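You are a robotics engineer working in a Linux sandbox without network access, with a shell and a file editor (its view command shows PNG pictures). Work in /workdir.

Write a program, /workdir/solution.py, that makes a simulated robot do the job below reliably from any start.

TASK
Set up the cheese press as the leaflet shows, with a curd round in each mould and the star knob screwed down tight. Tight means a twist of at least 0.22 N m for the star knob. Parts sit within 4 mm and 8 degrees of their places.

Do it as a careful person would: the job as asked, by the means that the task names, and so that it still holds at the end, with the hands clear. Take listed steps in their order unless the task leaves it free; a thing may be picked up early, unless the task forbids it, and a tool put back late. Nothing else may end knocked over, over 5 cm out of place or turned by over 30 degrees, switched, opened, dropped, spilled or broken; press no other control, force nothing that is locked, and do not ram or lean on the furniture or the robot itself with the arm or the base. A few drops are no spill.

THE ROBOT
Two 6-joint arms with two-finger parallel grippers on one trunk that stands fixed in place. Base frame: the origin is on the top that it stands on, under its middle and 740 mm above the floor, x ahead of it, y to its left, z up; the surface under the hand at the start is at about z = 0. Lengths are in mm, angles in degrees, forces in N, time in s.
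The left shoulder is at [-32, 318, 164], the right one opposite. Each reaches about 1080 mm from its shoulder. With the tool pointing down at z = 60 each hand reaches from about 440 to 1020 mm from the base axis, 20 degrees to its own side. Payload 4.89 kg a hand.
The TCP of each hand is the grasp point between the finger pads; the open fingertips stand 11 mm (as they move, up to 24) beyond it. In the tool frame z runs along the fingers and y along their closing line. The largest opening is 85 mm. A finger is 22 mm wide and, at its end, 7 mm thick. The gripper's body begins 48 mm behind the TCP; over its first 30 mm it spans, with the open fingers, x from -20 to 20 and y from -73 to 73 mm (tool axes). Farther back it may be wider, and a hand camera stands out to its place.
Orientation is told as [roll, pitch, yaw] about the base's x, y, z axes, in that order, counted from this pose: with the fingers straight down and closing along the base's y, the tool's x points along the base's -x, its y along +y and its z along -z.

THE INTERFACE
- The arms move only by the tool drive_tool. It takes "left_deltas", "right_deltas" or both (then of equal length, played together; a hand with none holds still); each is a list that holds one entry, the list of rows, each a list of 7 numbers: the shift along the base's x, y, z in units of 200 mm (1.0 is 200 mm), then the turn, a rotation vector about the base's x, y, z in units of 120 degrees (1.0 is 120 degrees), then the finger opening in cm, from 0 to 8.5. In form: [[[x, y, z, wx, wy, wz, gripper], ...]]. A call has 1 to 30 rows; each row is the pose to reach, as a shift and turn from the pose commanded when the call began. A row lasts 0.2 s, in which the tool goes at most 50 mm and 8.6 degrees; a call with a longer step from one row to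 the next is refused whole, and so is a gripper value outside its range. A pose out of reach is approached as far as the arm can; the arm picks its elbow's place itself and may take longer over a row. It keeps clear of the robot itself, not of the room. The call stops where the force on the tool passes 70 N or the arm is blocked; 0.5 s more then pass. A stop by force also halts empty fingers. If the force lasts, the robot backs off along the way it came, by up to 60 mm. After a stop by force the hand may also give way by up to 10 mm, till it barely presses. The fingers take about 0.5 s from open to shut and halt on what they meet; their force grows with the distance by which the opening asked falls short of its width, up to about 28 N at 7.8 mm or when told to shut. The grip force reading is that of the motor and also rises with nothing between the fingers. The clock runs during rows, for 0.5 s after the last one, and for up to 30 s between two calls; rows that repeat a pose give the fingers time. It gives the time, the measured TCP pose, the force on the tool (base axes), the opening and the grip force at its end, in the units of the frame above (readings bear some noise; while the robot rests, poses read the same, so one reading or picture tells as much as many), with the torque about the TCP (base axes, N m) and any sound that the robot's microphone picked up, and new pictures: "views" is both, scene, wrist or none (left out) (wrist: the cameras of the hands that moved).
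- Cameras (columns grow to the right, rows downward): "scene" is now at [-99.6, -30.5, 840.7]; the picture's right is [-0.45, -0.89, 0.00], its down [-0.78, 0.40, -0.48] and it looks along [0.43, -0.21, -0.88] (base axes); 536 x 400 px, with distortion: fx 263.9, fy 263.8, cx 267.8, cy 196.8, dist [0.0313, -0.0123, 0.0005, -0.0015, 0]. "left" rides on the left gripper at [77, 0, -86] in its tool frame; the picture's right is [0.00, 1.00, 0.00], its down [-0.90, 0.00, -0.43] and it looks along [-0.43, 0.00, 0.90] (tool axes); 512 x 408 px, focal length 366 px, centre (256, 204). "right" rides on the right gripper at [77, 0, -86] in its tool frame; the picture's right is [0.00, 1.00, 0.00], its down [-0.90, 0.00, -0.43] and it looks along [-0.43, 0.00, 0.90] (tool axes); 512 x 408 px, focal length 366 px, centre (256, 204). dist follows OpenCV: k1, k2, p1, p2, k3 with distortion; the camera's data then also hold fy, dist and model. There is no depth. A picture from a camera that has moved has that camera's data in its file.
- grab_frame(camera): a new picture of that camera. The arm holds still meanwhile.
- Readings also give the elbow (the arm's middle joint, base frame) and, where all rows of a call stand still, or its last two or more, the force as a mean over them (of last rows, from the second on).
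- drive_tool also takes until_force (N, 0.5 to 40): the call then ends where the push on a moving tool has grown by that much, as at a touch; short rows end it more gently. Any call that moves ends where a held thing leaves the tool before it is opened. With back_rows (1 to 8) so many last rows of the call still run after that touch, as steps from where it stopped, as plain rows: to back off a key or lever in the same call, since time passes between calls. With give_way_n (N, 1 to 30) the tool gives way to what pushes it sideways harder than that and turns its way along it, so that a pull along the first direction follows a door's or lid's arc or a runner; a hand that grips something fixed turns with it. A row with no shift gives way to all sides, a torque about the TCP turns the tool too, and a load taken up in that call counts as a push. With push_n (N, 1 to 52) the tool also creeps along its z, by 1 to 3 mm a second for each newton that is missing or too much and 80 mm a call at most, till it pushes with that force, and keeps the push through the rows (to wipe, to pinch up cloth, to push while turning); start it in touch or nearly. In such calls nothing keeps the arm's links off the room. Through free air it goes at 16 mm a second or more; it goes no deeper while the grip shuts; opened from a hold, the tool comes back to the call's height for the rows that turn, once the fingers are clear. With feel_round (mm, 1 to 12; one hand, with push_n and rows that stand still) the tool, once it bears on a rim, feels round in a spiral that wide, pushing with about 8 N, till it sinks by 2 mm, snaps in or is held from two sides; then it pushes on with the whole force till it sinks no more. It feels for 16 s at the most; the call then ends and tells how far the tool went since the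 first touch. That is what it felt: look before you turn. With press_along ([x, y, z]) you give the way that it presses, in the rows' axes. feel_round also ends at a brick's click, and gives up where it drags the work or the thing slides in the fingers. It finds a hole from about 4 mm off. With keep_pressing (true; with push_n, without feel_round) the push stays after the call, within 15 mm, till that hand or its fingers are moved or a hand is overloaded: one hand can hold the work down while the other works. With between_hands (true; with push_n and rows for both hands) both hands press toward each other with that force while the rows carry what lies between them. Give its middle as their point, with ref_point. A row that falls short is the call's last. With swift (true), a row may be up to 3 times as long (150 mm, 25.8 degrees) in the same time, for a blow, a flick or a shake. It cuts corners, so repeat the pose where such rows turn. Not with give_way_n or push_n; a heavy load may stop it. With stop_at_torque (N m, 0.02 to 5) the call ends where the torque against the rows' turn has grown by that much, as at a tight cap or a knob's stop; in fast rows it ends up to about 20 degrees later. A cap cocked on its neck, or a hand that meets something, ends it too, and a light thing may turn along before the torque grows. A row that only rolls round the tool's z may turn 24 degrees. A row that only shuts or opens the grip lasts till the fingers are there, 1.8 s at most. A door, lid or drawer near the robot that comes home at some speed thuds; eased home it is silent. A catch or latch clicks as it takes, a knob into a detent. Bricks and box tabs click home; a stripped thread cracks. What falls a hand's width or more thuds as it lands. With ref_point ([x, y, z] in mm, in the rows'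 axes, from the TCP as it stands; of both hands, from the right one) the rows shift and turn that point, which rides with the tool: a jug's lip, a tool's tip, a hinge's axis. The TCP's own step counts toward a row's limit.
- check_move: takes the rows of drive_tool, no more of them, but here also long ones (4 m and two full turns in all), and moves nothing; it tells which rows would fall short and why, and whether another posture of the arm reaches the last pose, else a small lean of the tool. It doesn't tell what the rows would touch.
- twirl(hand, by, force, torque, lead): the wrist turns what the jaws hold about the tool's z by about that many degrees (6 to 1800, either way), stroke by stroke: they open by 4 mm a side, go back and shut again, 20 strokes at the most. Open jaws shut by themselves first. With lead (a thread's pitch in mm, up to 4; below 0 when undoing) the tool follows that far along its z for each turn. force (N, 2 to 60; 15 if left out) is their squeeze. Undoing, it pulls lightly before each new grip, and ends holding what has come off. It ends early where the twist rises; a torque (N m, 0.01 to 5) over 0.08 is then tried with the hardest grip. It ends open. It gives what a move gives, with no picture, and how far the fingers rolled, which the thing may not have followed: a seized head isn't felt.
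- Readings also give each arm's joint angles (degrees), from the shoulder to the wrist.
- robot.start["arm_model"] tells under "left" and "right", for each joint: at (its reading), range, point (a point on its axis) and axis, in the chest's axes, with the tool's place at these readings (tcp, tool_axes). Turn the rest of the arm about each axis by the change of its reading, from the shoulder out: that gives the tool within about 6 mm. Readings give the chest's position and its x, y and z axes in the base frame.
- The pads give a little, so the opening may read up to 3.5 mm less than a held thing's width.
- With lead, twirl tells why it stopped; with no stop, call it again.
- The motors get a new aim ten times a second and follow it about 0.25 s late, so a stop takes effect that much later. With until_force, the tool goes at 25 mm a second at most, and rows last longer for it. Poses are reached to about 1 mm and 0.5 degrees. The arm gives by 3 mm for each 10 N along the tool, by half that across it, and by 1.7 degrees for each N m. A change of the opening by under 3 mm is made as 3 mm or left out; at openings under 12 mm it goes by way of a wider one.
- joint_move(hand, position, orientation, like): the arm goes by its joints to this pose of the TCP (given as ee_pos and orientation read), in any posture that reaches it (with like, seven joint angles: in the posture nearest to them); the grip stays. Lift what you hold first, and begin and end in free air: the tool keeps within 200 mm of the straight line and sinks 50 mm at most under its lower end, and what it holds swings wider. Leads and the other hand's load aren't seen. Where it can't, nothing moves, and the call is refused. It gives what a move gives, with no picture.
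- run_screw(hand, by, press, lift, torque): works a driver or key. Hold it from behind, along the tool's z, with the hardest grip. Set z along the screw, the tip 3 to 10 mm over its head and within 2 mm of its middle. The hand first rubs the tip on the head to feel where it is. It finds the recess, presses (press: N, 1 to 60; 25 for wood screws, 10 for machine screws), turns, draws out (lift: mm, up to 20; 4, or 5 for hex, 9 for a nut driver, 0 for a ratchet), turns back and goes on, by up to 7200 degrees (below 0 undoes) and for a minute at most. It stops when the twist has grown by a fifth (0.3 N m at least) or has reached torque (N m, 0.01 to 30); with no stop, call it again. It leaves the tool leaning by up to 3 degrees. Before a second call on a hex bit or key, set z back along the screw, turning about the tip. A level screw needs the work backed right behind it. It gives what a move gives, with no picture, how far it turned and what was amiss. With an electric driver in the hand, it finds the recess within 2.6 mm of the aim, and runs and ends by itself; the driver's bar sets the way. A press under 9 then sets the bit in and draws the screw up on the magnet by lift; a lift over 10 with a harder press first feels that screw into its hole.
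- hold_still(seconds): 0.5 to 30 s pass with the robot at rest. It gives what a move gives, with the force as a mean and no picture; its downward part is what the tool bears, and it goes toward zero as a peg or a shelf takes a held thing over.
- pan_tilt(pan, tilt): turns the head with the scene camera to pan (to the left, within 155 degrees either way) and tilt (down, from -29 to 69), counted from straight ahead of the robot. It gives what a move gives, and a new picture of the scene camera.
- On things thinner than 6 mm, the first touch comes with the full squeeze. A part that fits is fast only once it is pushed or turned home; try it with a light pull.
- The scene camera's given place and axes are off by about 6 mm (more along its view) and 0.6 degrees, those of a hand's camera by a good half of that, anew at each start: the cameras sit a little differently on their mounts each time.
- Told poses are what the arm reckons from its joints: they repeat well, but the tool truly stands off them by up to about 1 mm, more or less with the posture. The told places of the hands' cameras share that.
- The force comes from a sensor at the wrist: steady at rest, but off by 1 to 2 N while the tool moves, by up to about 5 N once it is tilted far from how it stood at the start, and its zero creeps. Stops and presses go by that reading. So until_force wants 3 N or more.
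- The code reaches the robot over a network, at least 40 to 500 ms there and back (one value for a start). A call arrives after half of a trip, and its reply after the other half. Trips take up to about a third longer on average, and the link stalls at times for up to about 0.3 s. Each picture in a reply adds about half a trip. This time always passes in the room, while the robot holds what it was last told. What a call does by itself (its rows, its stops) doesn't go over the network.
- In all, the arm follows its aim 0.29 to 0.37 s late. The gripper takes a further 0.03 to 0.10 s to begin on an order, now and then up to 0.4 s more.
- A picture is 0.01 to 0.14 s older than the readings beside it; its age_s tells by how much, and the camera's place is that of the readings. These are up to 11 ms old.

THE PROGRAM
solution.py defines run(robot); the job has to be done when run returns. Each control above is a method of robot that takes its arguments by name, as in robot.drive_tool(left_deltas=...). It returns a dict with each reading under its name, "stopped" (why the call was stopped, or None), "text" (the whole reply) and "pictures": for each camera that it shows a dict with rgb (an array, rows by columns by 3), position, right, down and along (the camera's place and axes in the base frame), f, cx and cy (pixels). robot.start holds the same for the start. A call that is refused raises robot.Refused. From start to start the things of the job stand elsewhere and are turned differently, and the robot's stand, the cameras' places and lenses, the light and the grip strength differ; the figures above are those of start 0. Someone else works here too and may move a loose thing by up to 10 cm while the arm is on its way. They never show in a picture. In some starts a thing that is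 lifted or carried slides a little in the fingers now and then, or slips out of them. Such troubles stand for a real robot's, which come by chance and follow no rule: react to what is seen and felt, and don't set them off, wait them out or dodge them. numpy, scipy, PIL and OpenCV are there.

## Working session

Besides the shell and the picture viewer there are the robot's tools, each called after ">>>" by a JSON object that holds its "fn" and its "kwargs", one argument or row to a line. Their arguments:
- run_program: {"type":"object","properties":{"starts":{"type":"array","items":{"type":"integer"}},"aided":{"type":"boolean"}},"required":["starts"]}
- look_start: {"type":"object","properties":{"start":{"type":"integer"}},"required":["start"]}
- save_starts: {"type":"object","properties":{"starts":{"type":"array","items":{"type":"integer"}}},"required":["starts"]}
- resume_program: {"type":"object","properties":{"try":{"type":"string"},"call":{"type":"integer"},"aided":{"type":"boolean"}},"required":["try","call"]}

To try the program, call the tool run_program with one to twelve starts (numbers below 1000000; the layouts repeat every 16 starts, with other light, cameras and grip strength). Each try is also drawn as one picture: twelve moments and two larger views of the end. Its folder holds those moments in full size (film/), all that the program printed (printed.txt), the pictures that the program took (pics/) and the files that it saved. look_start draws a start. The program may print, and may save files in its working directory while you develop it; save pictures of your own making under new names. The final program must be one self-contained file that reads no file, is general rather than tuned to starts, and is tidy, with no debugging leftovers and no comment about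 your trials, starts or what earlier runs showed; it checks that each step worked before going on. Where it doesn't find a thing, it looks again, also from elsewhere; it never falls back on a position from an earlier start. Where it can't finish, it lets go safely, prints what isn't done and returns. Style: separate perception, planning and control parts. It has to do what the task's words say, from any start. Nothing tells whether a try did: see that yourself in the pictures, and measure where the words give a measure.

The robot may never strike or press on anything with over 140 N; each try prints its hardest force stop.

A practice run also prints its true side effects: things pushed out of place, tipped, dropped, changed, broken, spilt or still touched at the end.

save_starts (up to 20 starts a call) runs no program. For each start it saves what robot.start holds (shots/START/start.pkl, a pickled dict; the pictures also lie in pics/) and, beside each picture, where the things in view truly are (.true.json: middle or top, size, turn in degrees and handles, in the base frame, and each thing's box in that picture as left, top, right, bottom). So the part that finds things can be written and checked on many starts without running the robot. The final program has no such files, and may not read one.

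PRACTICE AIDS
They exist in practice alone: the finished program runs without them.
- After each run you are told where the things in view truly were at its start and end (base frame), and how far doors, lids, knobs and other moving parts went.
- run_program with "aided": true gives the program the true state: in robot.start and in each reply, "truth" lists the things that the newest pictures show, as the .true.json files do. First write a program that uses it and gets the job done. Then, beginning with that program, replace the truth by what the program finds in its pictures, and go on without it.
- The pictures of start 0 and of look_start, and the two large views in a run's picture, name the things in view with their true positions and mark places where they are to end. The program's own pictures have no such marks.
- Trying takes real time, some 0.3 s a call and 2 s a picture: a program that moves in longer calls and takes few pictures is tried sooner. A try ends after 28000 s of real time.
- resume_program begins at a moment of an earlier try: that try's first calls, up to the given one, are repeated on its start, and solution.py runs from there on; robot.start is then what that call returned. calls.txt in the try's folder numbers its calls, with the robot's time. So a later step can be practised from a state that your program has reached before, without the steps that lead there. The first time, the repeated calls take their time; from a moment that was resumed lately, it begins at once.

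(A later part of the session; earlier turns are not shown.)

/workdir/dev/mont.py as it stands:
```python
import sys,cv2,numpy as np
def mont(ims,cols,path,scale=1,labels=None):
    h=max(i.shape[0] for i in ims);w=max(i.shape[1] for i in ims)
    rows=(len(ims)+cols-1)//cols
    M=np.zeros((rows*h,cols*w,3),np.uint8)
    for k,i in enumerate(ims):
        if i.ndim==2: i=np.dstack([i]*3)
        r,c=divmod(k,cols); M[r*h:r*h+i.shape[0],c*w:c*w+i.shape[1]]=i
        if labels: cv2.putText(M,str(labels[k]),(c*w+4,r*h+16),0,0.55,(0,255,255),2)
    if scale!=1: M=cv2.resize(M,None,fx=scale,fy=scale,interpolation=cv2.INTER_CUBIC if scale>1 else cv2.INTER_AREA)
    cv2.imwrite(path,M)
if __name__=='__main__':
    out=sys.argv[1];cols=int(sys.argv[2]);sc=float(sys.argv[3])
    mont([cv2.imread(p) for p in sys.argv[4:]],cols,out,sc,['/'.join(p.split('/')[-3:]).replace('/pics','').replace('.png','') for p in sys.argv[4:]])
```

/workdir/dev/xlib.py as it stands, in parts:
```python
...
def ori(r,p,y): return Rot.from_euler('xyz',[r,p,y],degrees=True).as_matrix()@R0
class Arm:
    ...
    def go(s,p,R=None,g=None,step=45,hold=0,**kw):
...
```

>>> {"fn": "run_program", "kwargs": {
  "starts": [8]
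}}

```text
start 8: the program ran to its end; ended at 81 s after 38 calls; force stops 0; side effects: none; picture: runs/003_start8/film.png
truly, at the start (base frame, mm): drip pan middle [248.0, 253.0, 12.0], turned 4.0 degrees; cheese mould middle [238.0, 366.0, 28.0], turned 82.0 degrees; curd round middle [125.0, -177.0, 29.0], turned -91.0 degrees; wooden follower middle [102.0, 14.0, 26.0], turned -83.0 degrees; cheese mould middle [467.0, 245.0, 28.0], turned -91.0 degrees; curd round middle [105.0, 95.0, 23.0], turned 159.0 degrees; wooden follower middle [260.0, -179.0, 26.0], turned -89.0 degrees; press bar middle [436.0, 36.0, 8.0], turned -145.0 degrees; press spring middle [357.0, -85.0, 15.0], turned 29.0 degrees; thrust washer middle [525.0, -255.0, 5.0], turned 8.0 degrees; star knob middle [268.0, -306.0, 11.0], turned -139.0 degrees; leaflet middle [672.0, 103.0, 133.0], turned -78.0 degrees; mortar middle [769.0, -545.0, 45.0], turned -20.0 degrees; drying board middle [354.0, -220.0, 14.0], turned -90.0 degrees
truly, at the end (base frame, mm): drip pan middle [248.0, 253.0, 12.0], turned 4.0 degrees; cheese mould middle [238.0, 366.0, 28.0], turned 82.0 degrees; curd round middle [125.0, -177.0, 29.0], turned -91.0 degrees; wooden follower middle [102.0, 14.0, 26.0], turned -83.0 degrees; cheese mould middle [467.0, 245.0, 28.0], turned -91.0 degrees; curd round middle [105.0, 95.0, 23.0], turned 159.0 degrees; wooden follower middle [260.0, -179.0, 26.0], turned -89.0 degrees; press bar middle [436.0, 36.0, 8.0], turned -145.0 degrees; press spring middle [357.0, -85.0, 15.0], turned 29.0 degrees; thrust washer middle [525.0, -255.0, 5.0], turned 8.0 degrees; star knob middle [268.0, -306.0, 11.0], turned -139.0 degrees; drying board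 middle [354.0, -220.0, 14.0], turned -90.0 degrees; cheese slate middle [147.0, -193.0, 3.0], turned -100.0 degrees; press base middle [234.0, 50.0, 91.0], turned -90.0 degrees
[248, 253, 5] [259. 234. 117.] [24.6, -14.2, 0.0, 135.4, 104.3, 101.4, -33.7]
[248, 253, 5] [248. 294.  91.] [-30.9, -54.3, 0.0, 135.0, 69.9, 73.1, -122.5]
[467, 245, 30] [482. 240.  96.] [7.4, 0.7, 0.0, 103.9, 94.6, 92.2, -12.4]
[436, 36, 10] [448.  15.  92.] [35.9, 20.3, 0.0, 80.5, 82.4, 98.0, -22.6]
[234, 50, 20] [234.  77. 240.] [47.2, -11.8, 0.0, 94.4, 75.1, 96.8, -42.4]
[234, 50, 165] [234.  90. 219.] [12.0, -41.4, 0.0, 125.0, 93.3, 50.9, -74.9]
[234, 50, 100] [234. 191. 200.] [-22.0, -51.5, 0.0, 122.8, 53.7, 53.4, -118.2]
[525, -255, 5] [ 542. -255.   45.] [3.7, 16.6, 0.0, 119.8, 136.3, 90.0, 3.7]
[357, -85, 15] [357. -73.  64.] [32.4, 8.3, 0.0, 126.9, 135.0, 89.9, -57.7]
[357, -85, 15] [ 370. -107.   78.] [13.5, 3.7, 0.0, 131.4, 127.5, 66.1, -108.1]
[268, -306, 11] [ 268. -288.   67.] [10.3, -23.5, 0.0, 152.2, 126.7, 99.8, -79.5]
[260, -179, 26] [ 276. -207.   95.] [-2.4, -21.8, 0.0, 145.9, 109.7, 68.9, -124.9]
```

```bash
cd /workdir; ls runs/003_start8/pics/*.png; python3 dev/mont.py view/a.png 3 1.25 $(ls runs/003_start8/pics/*.png | grep -v 000_)
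```

```text
runs/003_start8/pics/000_left.png
runs/003_start8/pics/000_right.png
runs/003_start8/pics/000_scene.png
runs/003_start8/pics/003_left.png
runs/003_start8/pics/007_left.png
runs/003_start8/pics/012_left.png
runs/003_start8/pics/016_left.png
runs/003_start8/pics/020_left.png
runs/003_start8/pics/024_left.png
runs/003_start8/pics/027_left.png
runs/003_start8/pics/034_right.png
runs/003_start8/pics/038_right.png
runs/003_start8/pics/042_right.png
runs/003_start8/pics/046_right.png
runs/003_start8/pics/050_right.png
```

View /workdir/view/a.png

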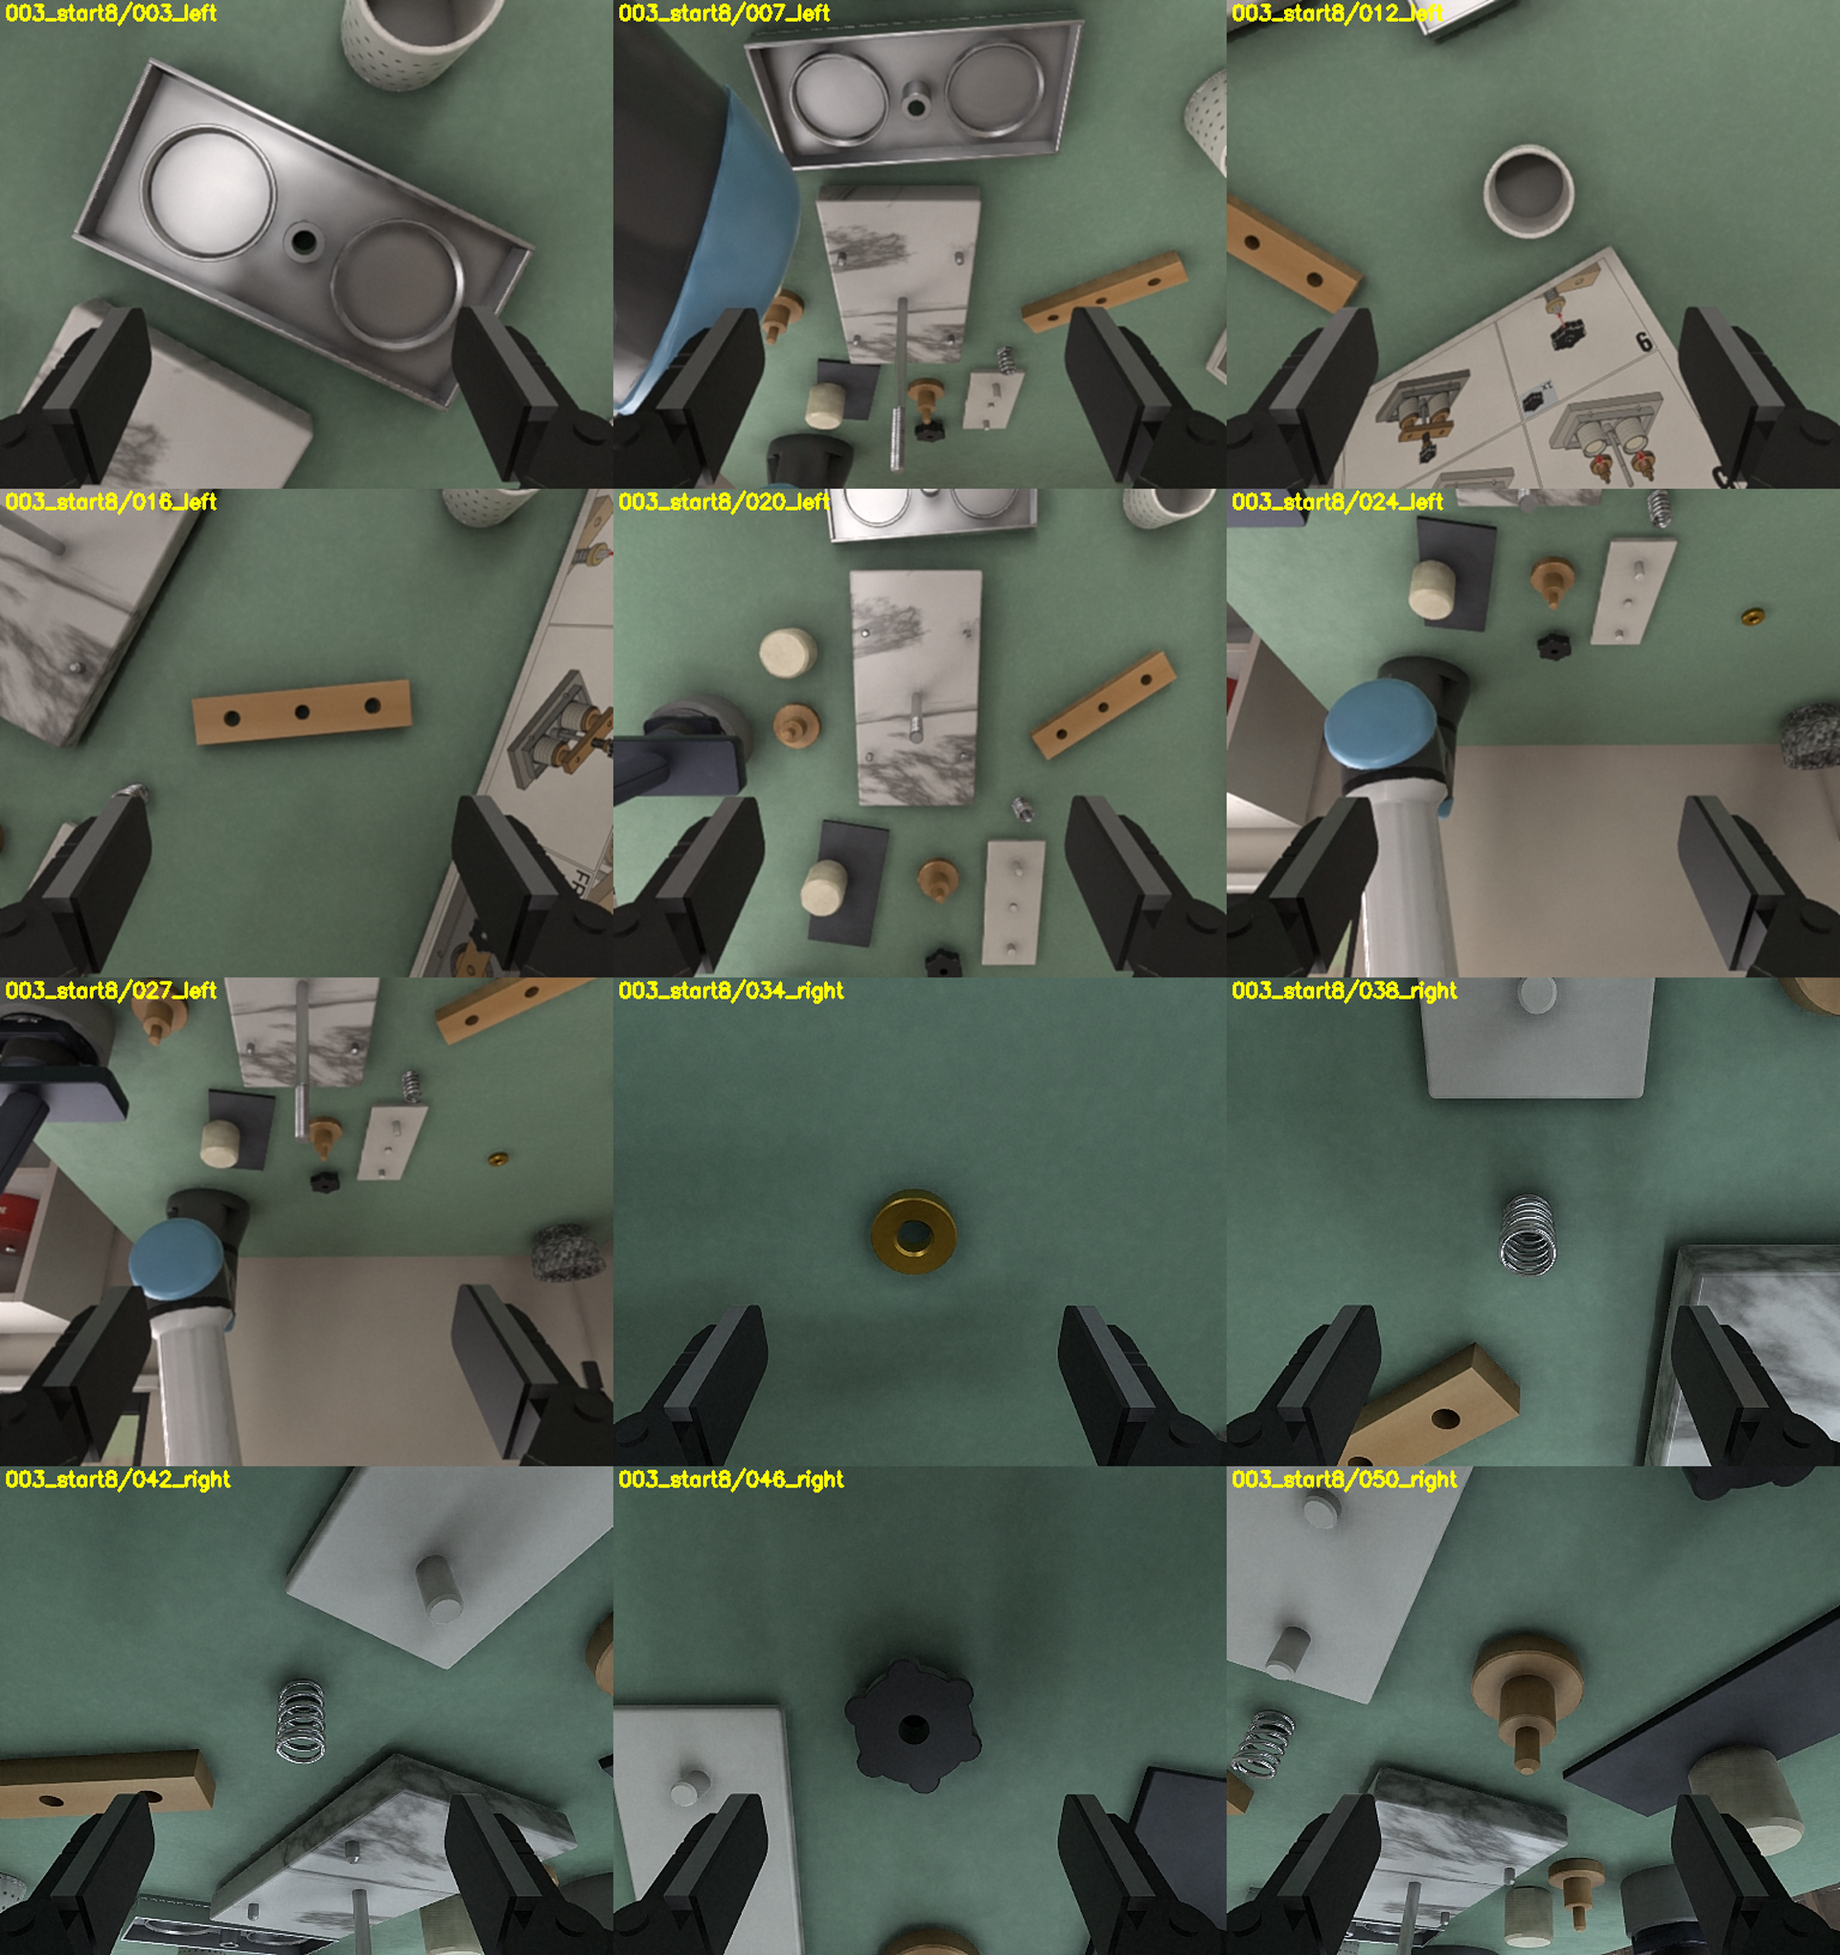

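```bash
cd /workdir; for f in runs/003_start8/pics/0[0-5]*t.json; do echo $f $(cut -c1-170 $f); done
cat > dev/cam.py <<'E'
import json,cv2,numpy as np
class Cam:
    def __init__(s,path):
        d=json.load(open(path.replace('.png','.json')));s.img=cv2.imread(path)
        s.p=np.array(d['position']);s.R=np.array([d['right'],d['down'],d['along']]);s.f=d['f'];s.c=np.array([d['cx'],d['cy']])
    def proj(s,P):
        q=(np.asarray(P,float)-s.p)@s.R.T
        return q[...,:2]/q[...,2:]*s.f+s.c
    def ray(s,uv):
        uv=np.asarray(uv,float);q=np.concatenate([(uv-s.c)/s.f,np.ones(uv.shape[:-1]+(1,))],-1);return q@s.R
    def onz(s,uv,z):
        r=s.ray(uv);return s.p+r*((z-s.p[2])/r[...,2:])
    def plane(s,o,ex,ey,hw,hh,res,grid=10):
        x=np.arange(-hw,hw+1e-6,1/res);y=np.arange(hh,-hh-1e-6,-1/res);X,Y=np.meshgrid(x,y)
        P=np.array(o,float)+X[...,None]*np.array(ex,float)+Y[...,None]*np.array(ey,float)
        uv=(s.proj(P)-0.5).astype(np.float32)
        im=cv2.remap(s.img,uv[...,0],uv[...,1],cv2.INTER_CUBIC)
        im=np.clip(255*(im/255.)**0.7,0,255).astype(np.uint8)
        if grid:
            o2=im.copy()
            for g in np.arange(-(hw//grid)*grid,hw+1,grid): cv2.line(o2,(int(round((g+hw)*res)),0),(int(round((g+hw)*res)),im.shape[0]),(0,0,255) if g==0 else (0,255,255),1)
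            for g in np.arange(-(hh//grid)*grid,hh+1,grid): cv2.line(o2,(0,int(round((hh-g)*res))),(im.shape[1],int(round((hh-g)*res))),(0,0,255) if g==0 else (0,255,255),1)
            im=cv2.addWeighted(im,.7,o2,.3,0)
        return im
    def top(s,c,yaw,hw,hh,res,grid=10):
        a=np.radians(yaw);return s.plane(c,[np.cos(a),np.sin(a),0],[-np.sin(a),np.cos(a),0],hw,hh,res,grid)
    def side(s,c,hw,hh,res,grid=10):
        d=np.array(c,float)-s.p;d[2]=0;d/=np.linalg.norm(d)
        return s.plane(c,[d[1],-d[0],0],[0,0,1],hw,hh,res,grid)
E
python3 - <<'E'
import sys;sys.path.insert(0,'/workdir/dev')
from cam import *;from mont import mont
C=lambda n:Cam(f'/workdir/runs/003_start8/pics/{n}.png')
ims=[C('003_left').top([248,253,6],4,105,55,4.5),C('003_left').top([248,253,24],4,105,55,4.5),
C('016_left').top([436,36,16],35,105,55,4.5),C('020_left').top([234,50,20],-90,140,73,3.375)]
mont(ims,2,'/workdir/view/a.png')
ims=[C('034_right').top([525,-255,9],0,30,30,8,5),C('038_right').top([357,-85,30],0,30,30,8,5),C('046_right').top([268,-306,22],-139,30,30,8,5),C('012_left').top([467,245,56],0,40,40,6,5),
C('050_right').side([260,-179,20],40,40,6,5),C('042_right').side([357,-85,20],30,30,8,5),C('027_left').side([234,50,150],40,40,6,5),C('050_right').side([102,14,20],40,40,6,5)]
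mont(ims,4,'/workdir/view/b.png')
E
```

```text
runs/003_start8/pics/000_left.json {"position": [518.5, 169.9, 376.7], "right": [0.0013, 1.0, 0.0008], "down": [0.9029, -0.0015, 0.4298], "along": [0.4298, 0.0001, -0.9029], "f": 366.4, "cx": 256.0, "cy":
runs/003_start8/pics/000_right.json {"position": [565.3, -308.7, 379.7], "right": [0.0008, 1.0, 0.0019], "down": [0.9031, -0.0015, 0.4295], "along": [0.4295, 0.0014, -0.9031], "f": 366.4, "cx": 256.0, "cy":
runs/003_start8/pics/003_left.json {"position": [238.9, 270.4, 225.2], "right": [0.8667, 0.4989, -0.0045], "down": [0.4972, -0.863, 0.0894], "along": [0.0407, -0.0797, -0.996], "f": 366.4, "cx": 256.0, "cy
runs/003_start8/pics/007_left.json {"position": [249.6, 395.4, 285.1], "right": [1.0, -0.0027, -0.0042], "down": [0.0011, -0.7024, 0.7117], "along": [-0.0048, -0.7117, -0.7024], "f": 366.4, "cx": 256.0, "c
runs/003_start8/pics/012_left.json {"position": [425.7, 259.6, 333.7], "right": [0.3432, 0.9393, 0.0013], "down": [0.9065, -0.3316, 0.2612], "along": [0.2458, -0.0885, -0.9653], "f": 366.4, "cx": 256.0, "c
runs/003_start8/pics/016_left.json {"position": [427.5, 51.4, 338.5], "right": [0.8654, 0.5011, -0.0006], "down": [0.4989, -0.8615, 0.0945], "along": [0.0469, -0.0821, -0.9956], "f": 366.4, "cx": 256.0, "c
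runs/003_start8/pics/020_left.json {"position": [235.0, 137.2, 478.0], "right": [1.0, -0.0018, -0.0024], "down": [-0.0012, -0.9647, 0.2634], "along": [-0.0027, -0.2634, -0.9647], "f": 366.4, "cx": 256.0, "
runs/003_start8/pics/024_left.json {"position": [235.7, 203.8, 375.4], "right": [1.0, -0.0063, 0.0003], "down": [-0.0028, -0.4156, 0.9095], "along": [-0.0056, -0.9095, -0.4156], "f": 366.4, "cx": 256.0, "c
runs/003_start8/pics/027_left.json {"position": [235.8, 303.8, 355.8], "right": [1.0, -0.0059, 0.0002], "down": [-0.0026, -0.4147, 0.91], "along": [-0.0052, -0.91, -0.4147], "f": 366.4, "cx": 256.0, "cy":
runs/003_start8/pics/034_right.json {"position": [464.3, -255.3, 130.4], "right": [0.0009, 1.0, 0.0018], "down": [0.9042, -0.0017, 0.4272], "along": [0.4272, 0.0013, -0.9042], "f": 366.4, "cx": 256.0, "cy":
runs/003_start8/pics/038_right.json {"position": [357.0, -150.1, 149.2], "right": [-1.0, 0.001, 0.0049], "down": [0.003, 0.9023, 0.4311], "along": [-0.004, 0.4311, -0.9023], "f": 366.4, "cx": 256.0, "cy": 2
runs/003_start8/pics/042_right.json {"position": [422.1, -199.6, 122.7], "right": [-0.867, -0.4984, 0.0009], "down": [-0.3159, 0.5508, 0.7725], "along": [-0.3855, 0.6694, -0.635], "f": 366.4, "cx": 256.0, "
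runs/003_start8/pics/046_right.json {"position": [267.5, -349.1, 164.7], "right": [-1.0, 0.0027, 0.0029], "down": [0.0035, 0.9635, 0.268], "along": [-0.0021, 0.268, -0.9635], "f": 366.4, "cx": 256.0, "cy":
runs/003_start8/pics/050_right.json {"position": [329.4, -300.4, 139.7], "right": [-0.8673, -0.4978, 0.0037], "down": [-0.3115, 0.5487, 0.7757], "along": [-0.3882, 0.6716, -0.631], "f": 366.4, "cx": 256.0,
```

View /workdir/view/a.png

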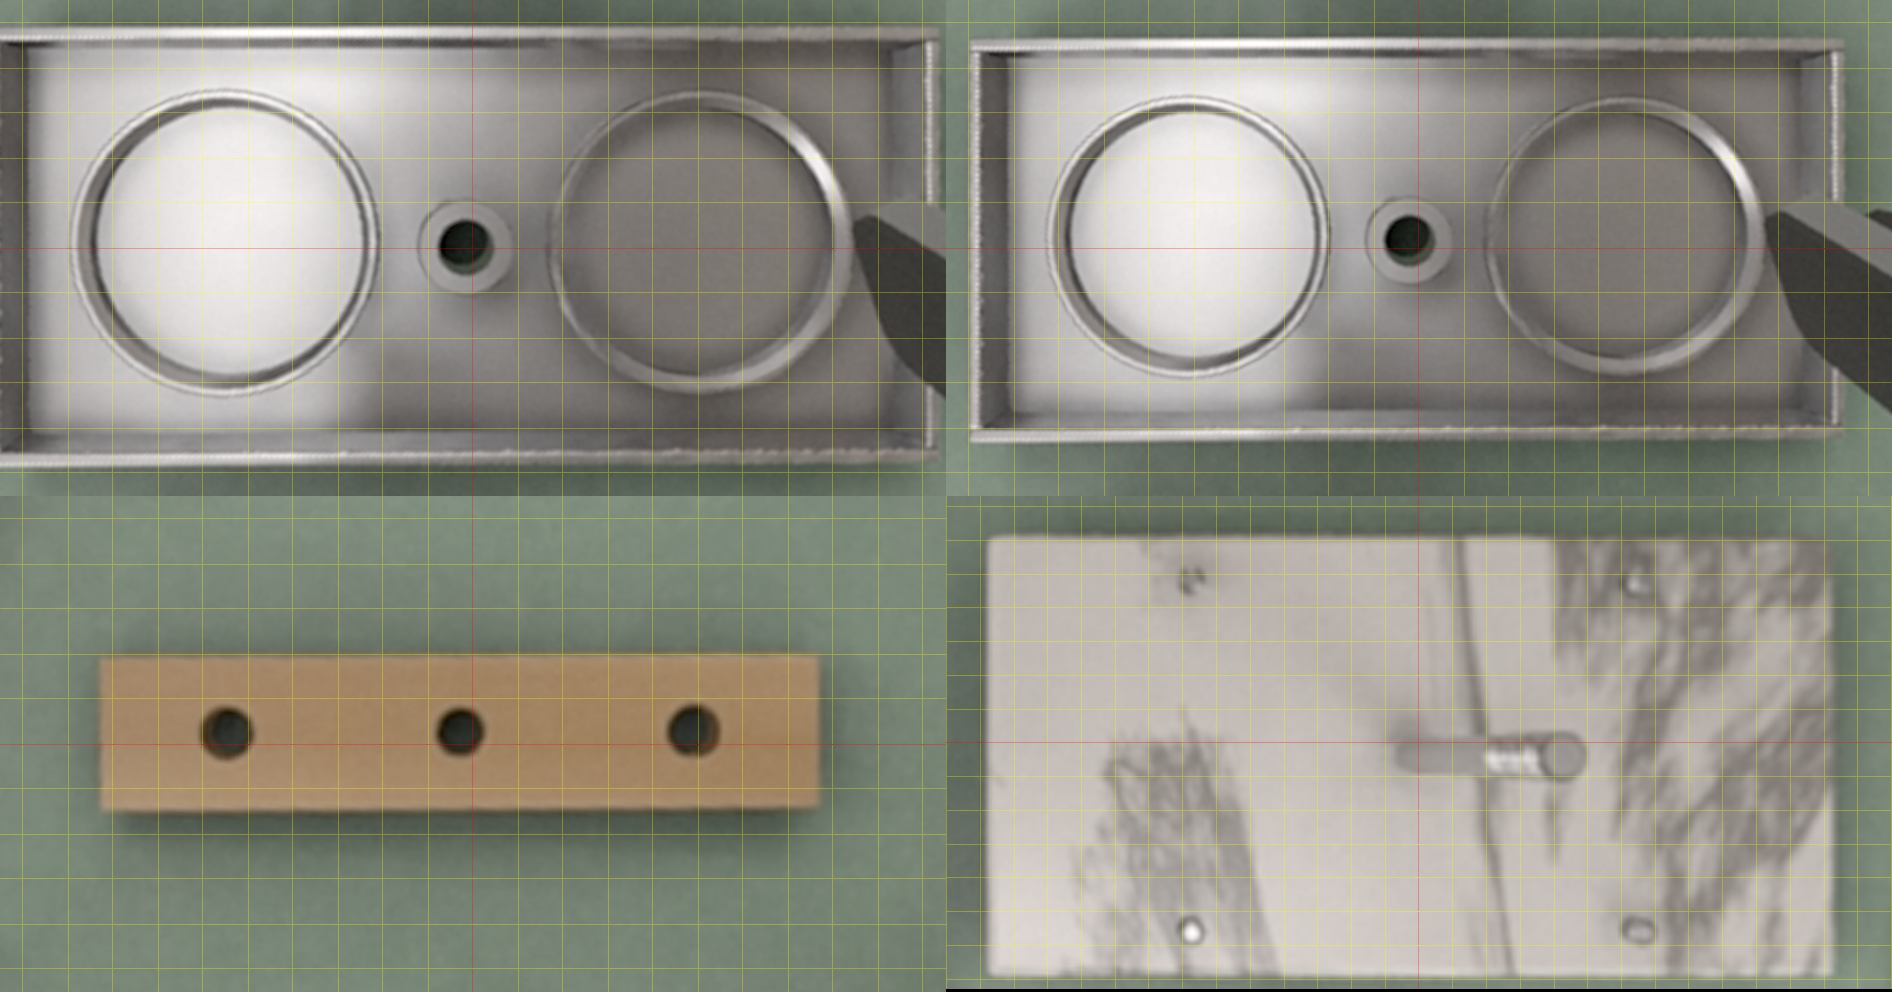

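View /workdir/view/b.png

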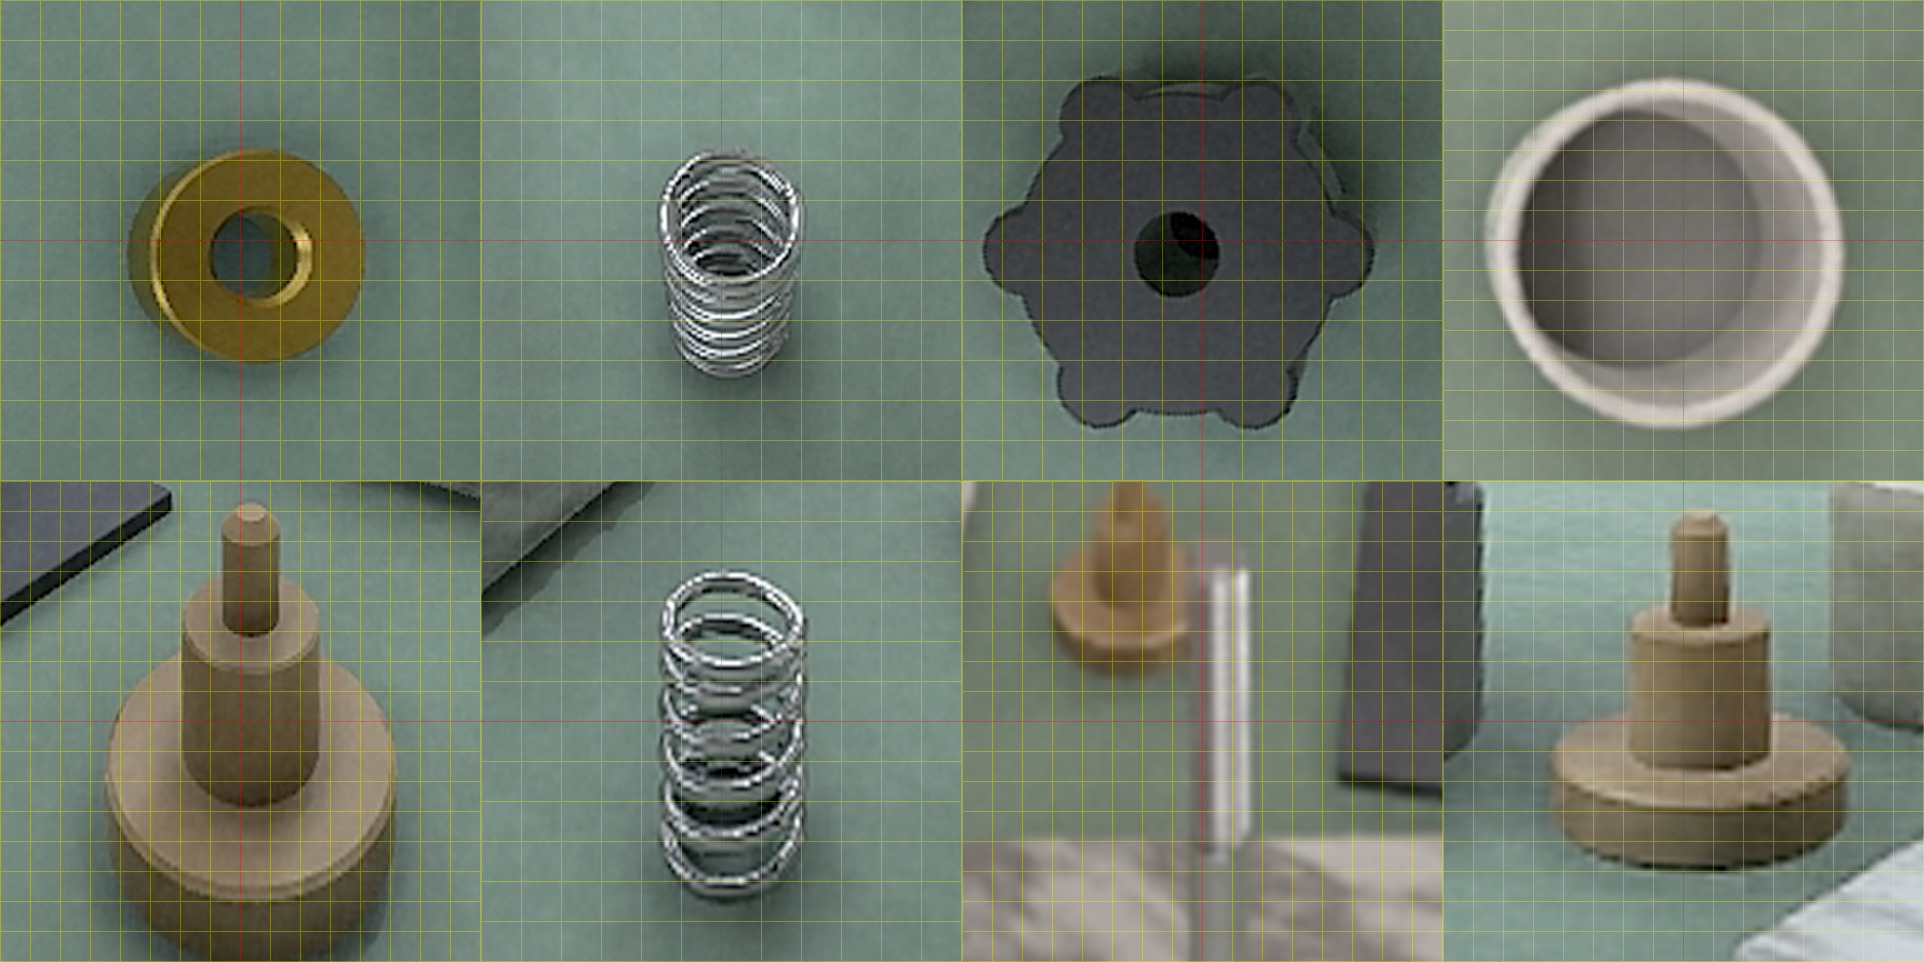

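```bash
cd /workdir
mkdir -p dev/src; cat > dev/kin0.py <<'E'
import numpy as np
FOOT={'left':np.array([60.,420,164]),'right':np.array([60.,-420,164])};SIDE={'left':-1,'right':1}
UP=np.array([0,0,1.])
def fk(hand,q):
    s=SIDE[hand];q=np.radians(q);h=s*q[0];f=np.array([np.cos(h),np.sin(h),0]);l=np.array([-np.sin(h),np.cos(h),0])
    a=q[1];b=a+q[2];c=b-q[3]
    e=FOOT[hand]+425*(f*np.sin(a)+UP*np.cos(a));w1=e+392*(f*np.sin(b)+UP*np.cos(b))
    w=f*np.cos(c)-UP*np.sin(c);u=f*np.sin(c)+UP*np.cos(c)
    w2=w1+s*134*l+100*w;tz=-u*np.sin(q[4])+s*l*np.cos(q[4]);x0=-w;y0=np.cross(tz,x0)
    x=x0*np.cos(s*q[5])+y0*np.sin(s*q[5])
    return w2+242.1*tz,np.array([x,np.cross(tz,x),tz]).T
E
python3 - <<'E'
import sys,pickle;sys.path.insert(0,'/workdir/dev')
from kin0 import *;from xlib import *
for s in range(0,16,3):
    d=pickle.load(open(f'/workdir/shots/{s}/start.pkl','rb'))
    for h in('left','right'):
        m=d['arm_model'][h];q=np.delete(m['at'],2);p,R=fk(h,q)
        pic=d['pictures'][h];Rt=ori(*d[h+'_orientation']);pt=np.array(d[h+'_ee_pos'])
        print(s,h,(p-pt).round(1),Rot.from_matrix(R@Rt.T).as_rotvec(degrees=True).round(2),'cam',(Rt.T@(pic['position']-pt)).round(1),(Rt.T@pic['along']).round(3),(Rt.T@pic['right']).round(3),pic['f'],pic['cx'],pic['cy'])
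    p=d['pictures']['scene'];print(p['position'],p['f'],p['cx'],p['cy'],p['dist'],d['head pan, tilt'])
E
cat dev/xlib.py > solution.py; cat >> solution.py <<'E'
import time
def run(robot):
    t0=time.time()
    L=Arm(robot,'left');Rr=Arm(robot,'right')
    o=L.go([400,170,330],ori(0,0,0))
    o=L.go([380,100,330],ori(0,0,-90))
    def pr(o,h,tag): print(tag,o['time_s'],o[h+'_ee_pos'],o[h+'_orientation'],o[h+'_wrist_force'],o[h+'_grip_width'],o[h+'_grasp_force'])
    pr(o,'left','a');pr(robot.hold_still(seconds=1),'left','held')
    for d in [(.3,0,0),(.3,0,0),(-.3,0,0),(0,.5,0),(0,-.5,0),(0,0,-.5),(0,0,.5),(5,0,0),(-5,0,0),(0,0,-50),(0,0,50),(40,40,0),(-40,-40,0)]:
        o=L.go(L.p+d);pr(o,'left',str(L.p))
    pr(robot.hold_still(seconds=1),'left','held')
    print(time.time()-t0)
    # right hand seen from the left one
    Rr.go([420,-250,300],ori(0,0,0))
    L.go([420,60,330],ori(0,-64,-90),views='wrist')
    Rr.go(Rr.p,g=2.0,hold=3)
    robot.grab_frame(camera='left')
    Rr.go(Rr.p,ori(0,0,90),g=8.5,hold=3)
    robot.grab_frame(camera='left')
    Rr.go(Rr.p,g=5.0,hold=3)
    robot.grab_frame(camera='left')
    Rr.go(Rr.p,g=2.0,hold=3)
    robot.grab_frame(camera='left')
    Rr.go([600,-400,330],ori(0,0,0))
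    L.go([150,330,330],ori(0,-40,-100),views='wrist')
    L.go([330,100,330],ori(0,0,-100))
    L.go([330,60,330],ori(0,-30,-170),views='wrist')
    L.go([330,60,450],ori(0,-60,-170),views='wrist')
    L.go([330,100,430],ori(0,0,-90))
    L.go([100,130,430],ori(0,0,-90),views='wrist')
    print(time.time()-t0)
E
```

```text
0 left [ 0.   0.1 -0.1] [-0.04  0.03 -0.01] cam [ 78.    0.4 -86.9] [-0.431 -0.     0.903] [0. 1. 0.] 366.4 256.0 204.0
0 right [0.2 0.1 0. ] [ 0.05 -0.04  0.01] cam [ 76.4   0.6 -85.6] [-0.432  0.001  0.902] [ 0.001  1.    -0.001] 366.4 256.0 204.0
[-99.6 -30.5 840.7] 263.9 267.8 196.8 [ 0.0313 -0.0123  0.0005 -0.0015  0.    ] [-26.8, 61.5]
3 left [ 0.1 -0.1 -0. ] [ 0.05  0.02 -0.02] cam [ 77.8  -0.5 -86.8] [-0.43   0.002  0.903] [-0.     1.    -0.002] 366.4 256.0 204.0
3 right [-0.  -0.1  0.1] [0.02 0.01 0.01] cam [ 77.    0.4 -85.8] [-0.431  0.002  0.902] [ 0.     1.    -0.002] 366.4 256.0 204.0
[-108.3  -41.8  839.5] 226.0 267.8 196.8 [ 0.0313 -0.0123  0.0005 -0.0015  0.    ] [-39.0, 62.5]
6 left [0.  0.1 0. ] [-0.02 -0.01 -0.01] cam [ 76.4  -0.9 -86.7] [-0.43   0.001  0.903] [ 0.001  1.    -0.   ] 366.4 256.0 204.0
6 right [ 0.1 -0.1 -0.3] [ 0.04 -0.01 -0.03] cam [ 77.4  -0.2 -85.3] [-0.43   0.002  0.903] [ 0.001  1.    -0.002] 366.4 256.0 204.0
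[-124.8  -55.8  839.1] 214.6 267.8 196.8 [ 0.0313 -0.0123  0.0005 -0.0015  0.    ] [-57.8, 62.9]
9 left [-0.   0.1 -0.1] [-0.01  0.01  0.02] cam [ 76.3   1.4 -87. ] [-0.43   0.     0.903] [-0.  1.  0.] 366.4 256.0 204.0
9 right [0.1 0.1 0.1] [-0.03  0.01 -0.  ] cam [ 77.4  -0.3 -85.2] [-0.429 -0.     0.903] [-0.  1.  0.] 366.4 256.0 204.0
[-99.9 -12.1 835.3] 225.1 267.8 196.8 [ 0.0313 -0.0123  0.0005 -0.0015  0.    ] [-11.4, 66.3]
12 left [ 0.1  0.1 -0.4] [-0.03 -0.01 -0.03] cam [ 75.5   0.8 -86.8] [-0.43  -0.001  0.903] [-0.001  1.     0.001] 366.4 256.0 204.0
12 right [ 0.2 -0.  -0. ] [0.03 0.01 0.01] cam [ 76.5  -0.7 -85.7] [-0.429  0.     0.903] [-0.001  1.    -0.   ] 366.4 256.0 204.0
[-100.6  -11.5  834.6] 217.7 267.8 196.8 [ 0.0313 -0.0123  0.0005 -0.0015  0.    ] [-11.0, 67.0]
15 left [0.1 0.2 0. ] [-0.03  0.03 -0.04] cam [ 76.4  -0.6 -87.2] [-0.43  -0.002  0.903] [-0.001  1.     0.002] 366.4 256.0 204.0
15 right [0.2 0.  0.1] [ 0.03 -0.01  0.05] cam [ 77.   -0.3 -85.7] [-0.431 -0.     0.902] [0. 1. 0.] 366.4 256.0 204.0
[-99.8 -19.  836.5] 238.8 267.8 196.8 [ 0.0313 -0.0123  0.0005 -0.0015  0.    ] [-17.5, 65.1]
```

>>> {"fn": "run_program", "kwargs": {
  "starts": [8]
}}

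```text
start 8: the program ran to its end; ended at 64 s after 34 calls; force stops 0; side effects: none; picture: runs/004_start8/film.png
truly, at the start (base frame, mm): drip pan middle [248.0, 253.0, 12.0], turned 4.0 degrees; cheese mould middle [238.0, 366.0, 28.0], turned 82.0 degrees; curd round middle [125.0, -177.0, 29.0], turned -91.0 degrees; wooden follower middle [102.0, 14.0, 26.0], turned -83.0 degrees; cheese mould middle [467.0, 245.0, 28.0], turned -91.0 degrees; curd round middle [105.0, 95.0, 23.0], turned 159.0 degrees; wooden follower middle [260.0, -179.0, 26.0], turned -89.0 degrees; press bar middle [436.0, 36.0, 8.0], turned -145.0 degrees; press spring middle [357.0, -85.0, 15.0], turned 29.0 degrees; thrust washer middle [525.0, -255.0, 5.0], turned 8.0 degrees; star knob middle [268.0, -306.0, 11.0], turned -139.0 degrees; leaflet middle [672.0, 103.0, 133.0], turned -78.0 degrees; mortar middle [769.0, -545.0, 45.0], turned -20.0 degrees; drying board middle [354.0, -220.0, 14.0], turned -90.0 degrees
truly, at the end (base frame, mm): drip pan middle [248.0, 253.0, 12.0], turned 4.0 degrees; curd round middle [125.0, -177.0, 29.0], turned -91.0 degrees; wooden follower middle [102.0, 14.0, 26.0], turned -83.0 degrees; cheese mould middle [467.0, 245.0, 28.0], turned -91.0 degrees; wooden follower middle [260.0, -179.0, 26.0], turned -89.0 degrees; press bar middle [436.0, 36.0, 8.0], turned -145.0 degrees; press spring middle [357.0, -85.0, 15.0], turned 29.0 degrees; thrust washer middle [525.0, -255.0, 5.0], turned 8.0 degrees; star knob middle [268.0, -306.0, 11.0], turned -139.0 degrees; mortar middle [769.0, -545.0, 45.0], turned -20.0 degrees; press base middle [234.0, 50.0, 91.0], turned -90.0 degrees; drying board middle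 [354.0, -220.0, 14.0], turned -90.0 degrees
a 5.3 [379.8, 100.2, 330.2] [0.2, 0.2, -89.9] [0.6, 0.8, 0.1] 85.2 0.1
held 7.3 [379.8, 100.3, 330.0] [0.1, 0.1, -89.8] [0.5, 0.4, -0.1] 85.2 0.0
[380.3 100.  330. ] 8.5 [379.8, 100.3, 330.0] [0.1, 0.1, -89.8] [0.2, 0.7, 0.0] 85.2 0.0
[380.6 100.  330. ] 9.8 [380.8, 100.1, 329.9] [0.1, 0.1, -89.8] [0.2, 0.3, 0.0] 85.2 0.2
[380.3 100.  330. ] 11.1 [380.8, 100.1, 329.9] [0.1, 0.1, -89.8] [0.2, 0.1, 0.0] 85.2 0.1
[380.3 100.5 330. ] 12.3 [380.8, 100.1, 329.9] [0.1, 0.1, -89.8] [0.3, 0.2, 0.0] 85.2 0.0
[380.3 100.  330. ] 13.6 [380.8, 100.1, 329.9] [0.1, 0.1, -89.8] [0.3, 0.6, 0.0] 85.2 0.0
[380.3 100.  329.5] 14.8 [380.8, 100.1, 329.9] [0.1, 0.1, -89.8] [0.0, 0.5, 0.1] 85.2 0.0
[380.3 100.  330. ] 16.1 [380.8, 100.1, 329.9] [0.1, 0.1, -89.8] [0.5, 0.4, -0.1] 85.2 0.0
[385.3 100.  330. ] 17.3 [385.3, 100.2, 330.1] [0.1, 0.1, -89.8] [-0.1, 0.1, 0.0] 85.2 0.0
[380.3 100.  330. ] 18.6 [380.3, 100.3, 329.9] [0.1, 0.1, -89.8] [0.8, 0.2, 0.1] 85.2 0.1
[380.3 100.  280. ] 20.1 [380.6, 100.2, 280.3] [0.1, 0.2, -89.8] [0.0, -0.1, 0.3] 85.2 0.0
[380.3 100.  330. ] 21.5 [380.3, 100.2, 329.8] [0.2, 0.1, -89.8] [0.2, 0.2, -0.8] 85.2 0.0
[420.3 140.  330. ] 22.9 [420.3, 140.3, 329.9] [0.0, 0.0, -89.8] [-0.1, -0.3, 0.1] 85.2 0.0
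[380.3 100.  330. ] 24.4 [380.2, 100.1, 329.6] [0.2, 0.3, -89.8] [0.8, 0.5, -0.4] 85.2 0.0
held 26.4 [380.4, 100.3, 329.6] [0.1, 0.1, -89.8] [0.8, 0.4, -0.2] 85.2 0.1
18.966885328292847
48.72516226768494
```

```bash
cd /workdir; python3 dev/mont.py view/a.png 3 1 $(ls runs/004_start8/pics/*.png | grep -v 000_); for f in runs/004_start8/pics/0[1-9]*t.json; do echo $f $(cut -c1-40 $f); done
```

```text
runs/004_start8/pics/024_left.json {"position": [421.3, 171.0, 299.9], "rig
runs/004_start8/pics/027_left.json {"position": [421.3, 170.9, 299.8], "rig
runs/004_start8/pics/029_left.json {"position": [421.2, 170.9, 299.8], "rig
runs/004_start8/pics/032_left.json {"position": [421.2, 170.9, 299.8], "rig
runs/004_start8/pics/035_left.json {"position": [421.3, 170.9, 299.8], "rig
runs/004_start8/pics/037_left.json {"position": [203.6, 409.7, 340.9], "rig
runs/004_start8/pics/040_left.json {"position": [290.1, 274.2, 283.7], "rig
runs/004_start8/pics/041_left.json {"position": [283.4, 274.1, 300.8], "rig
runs/004_start8/pics/044_left.json {"position": [186.2, 393.7, 394.5], "rig
```

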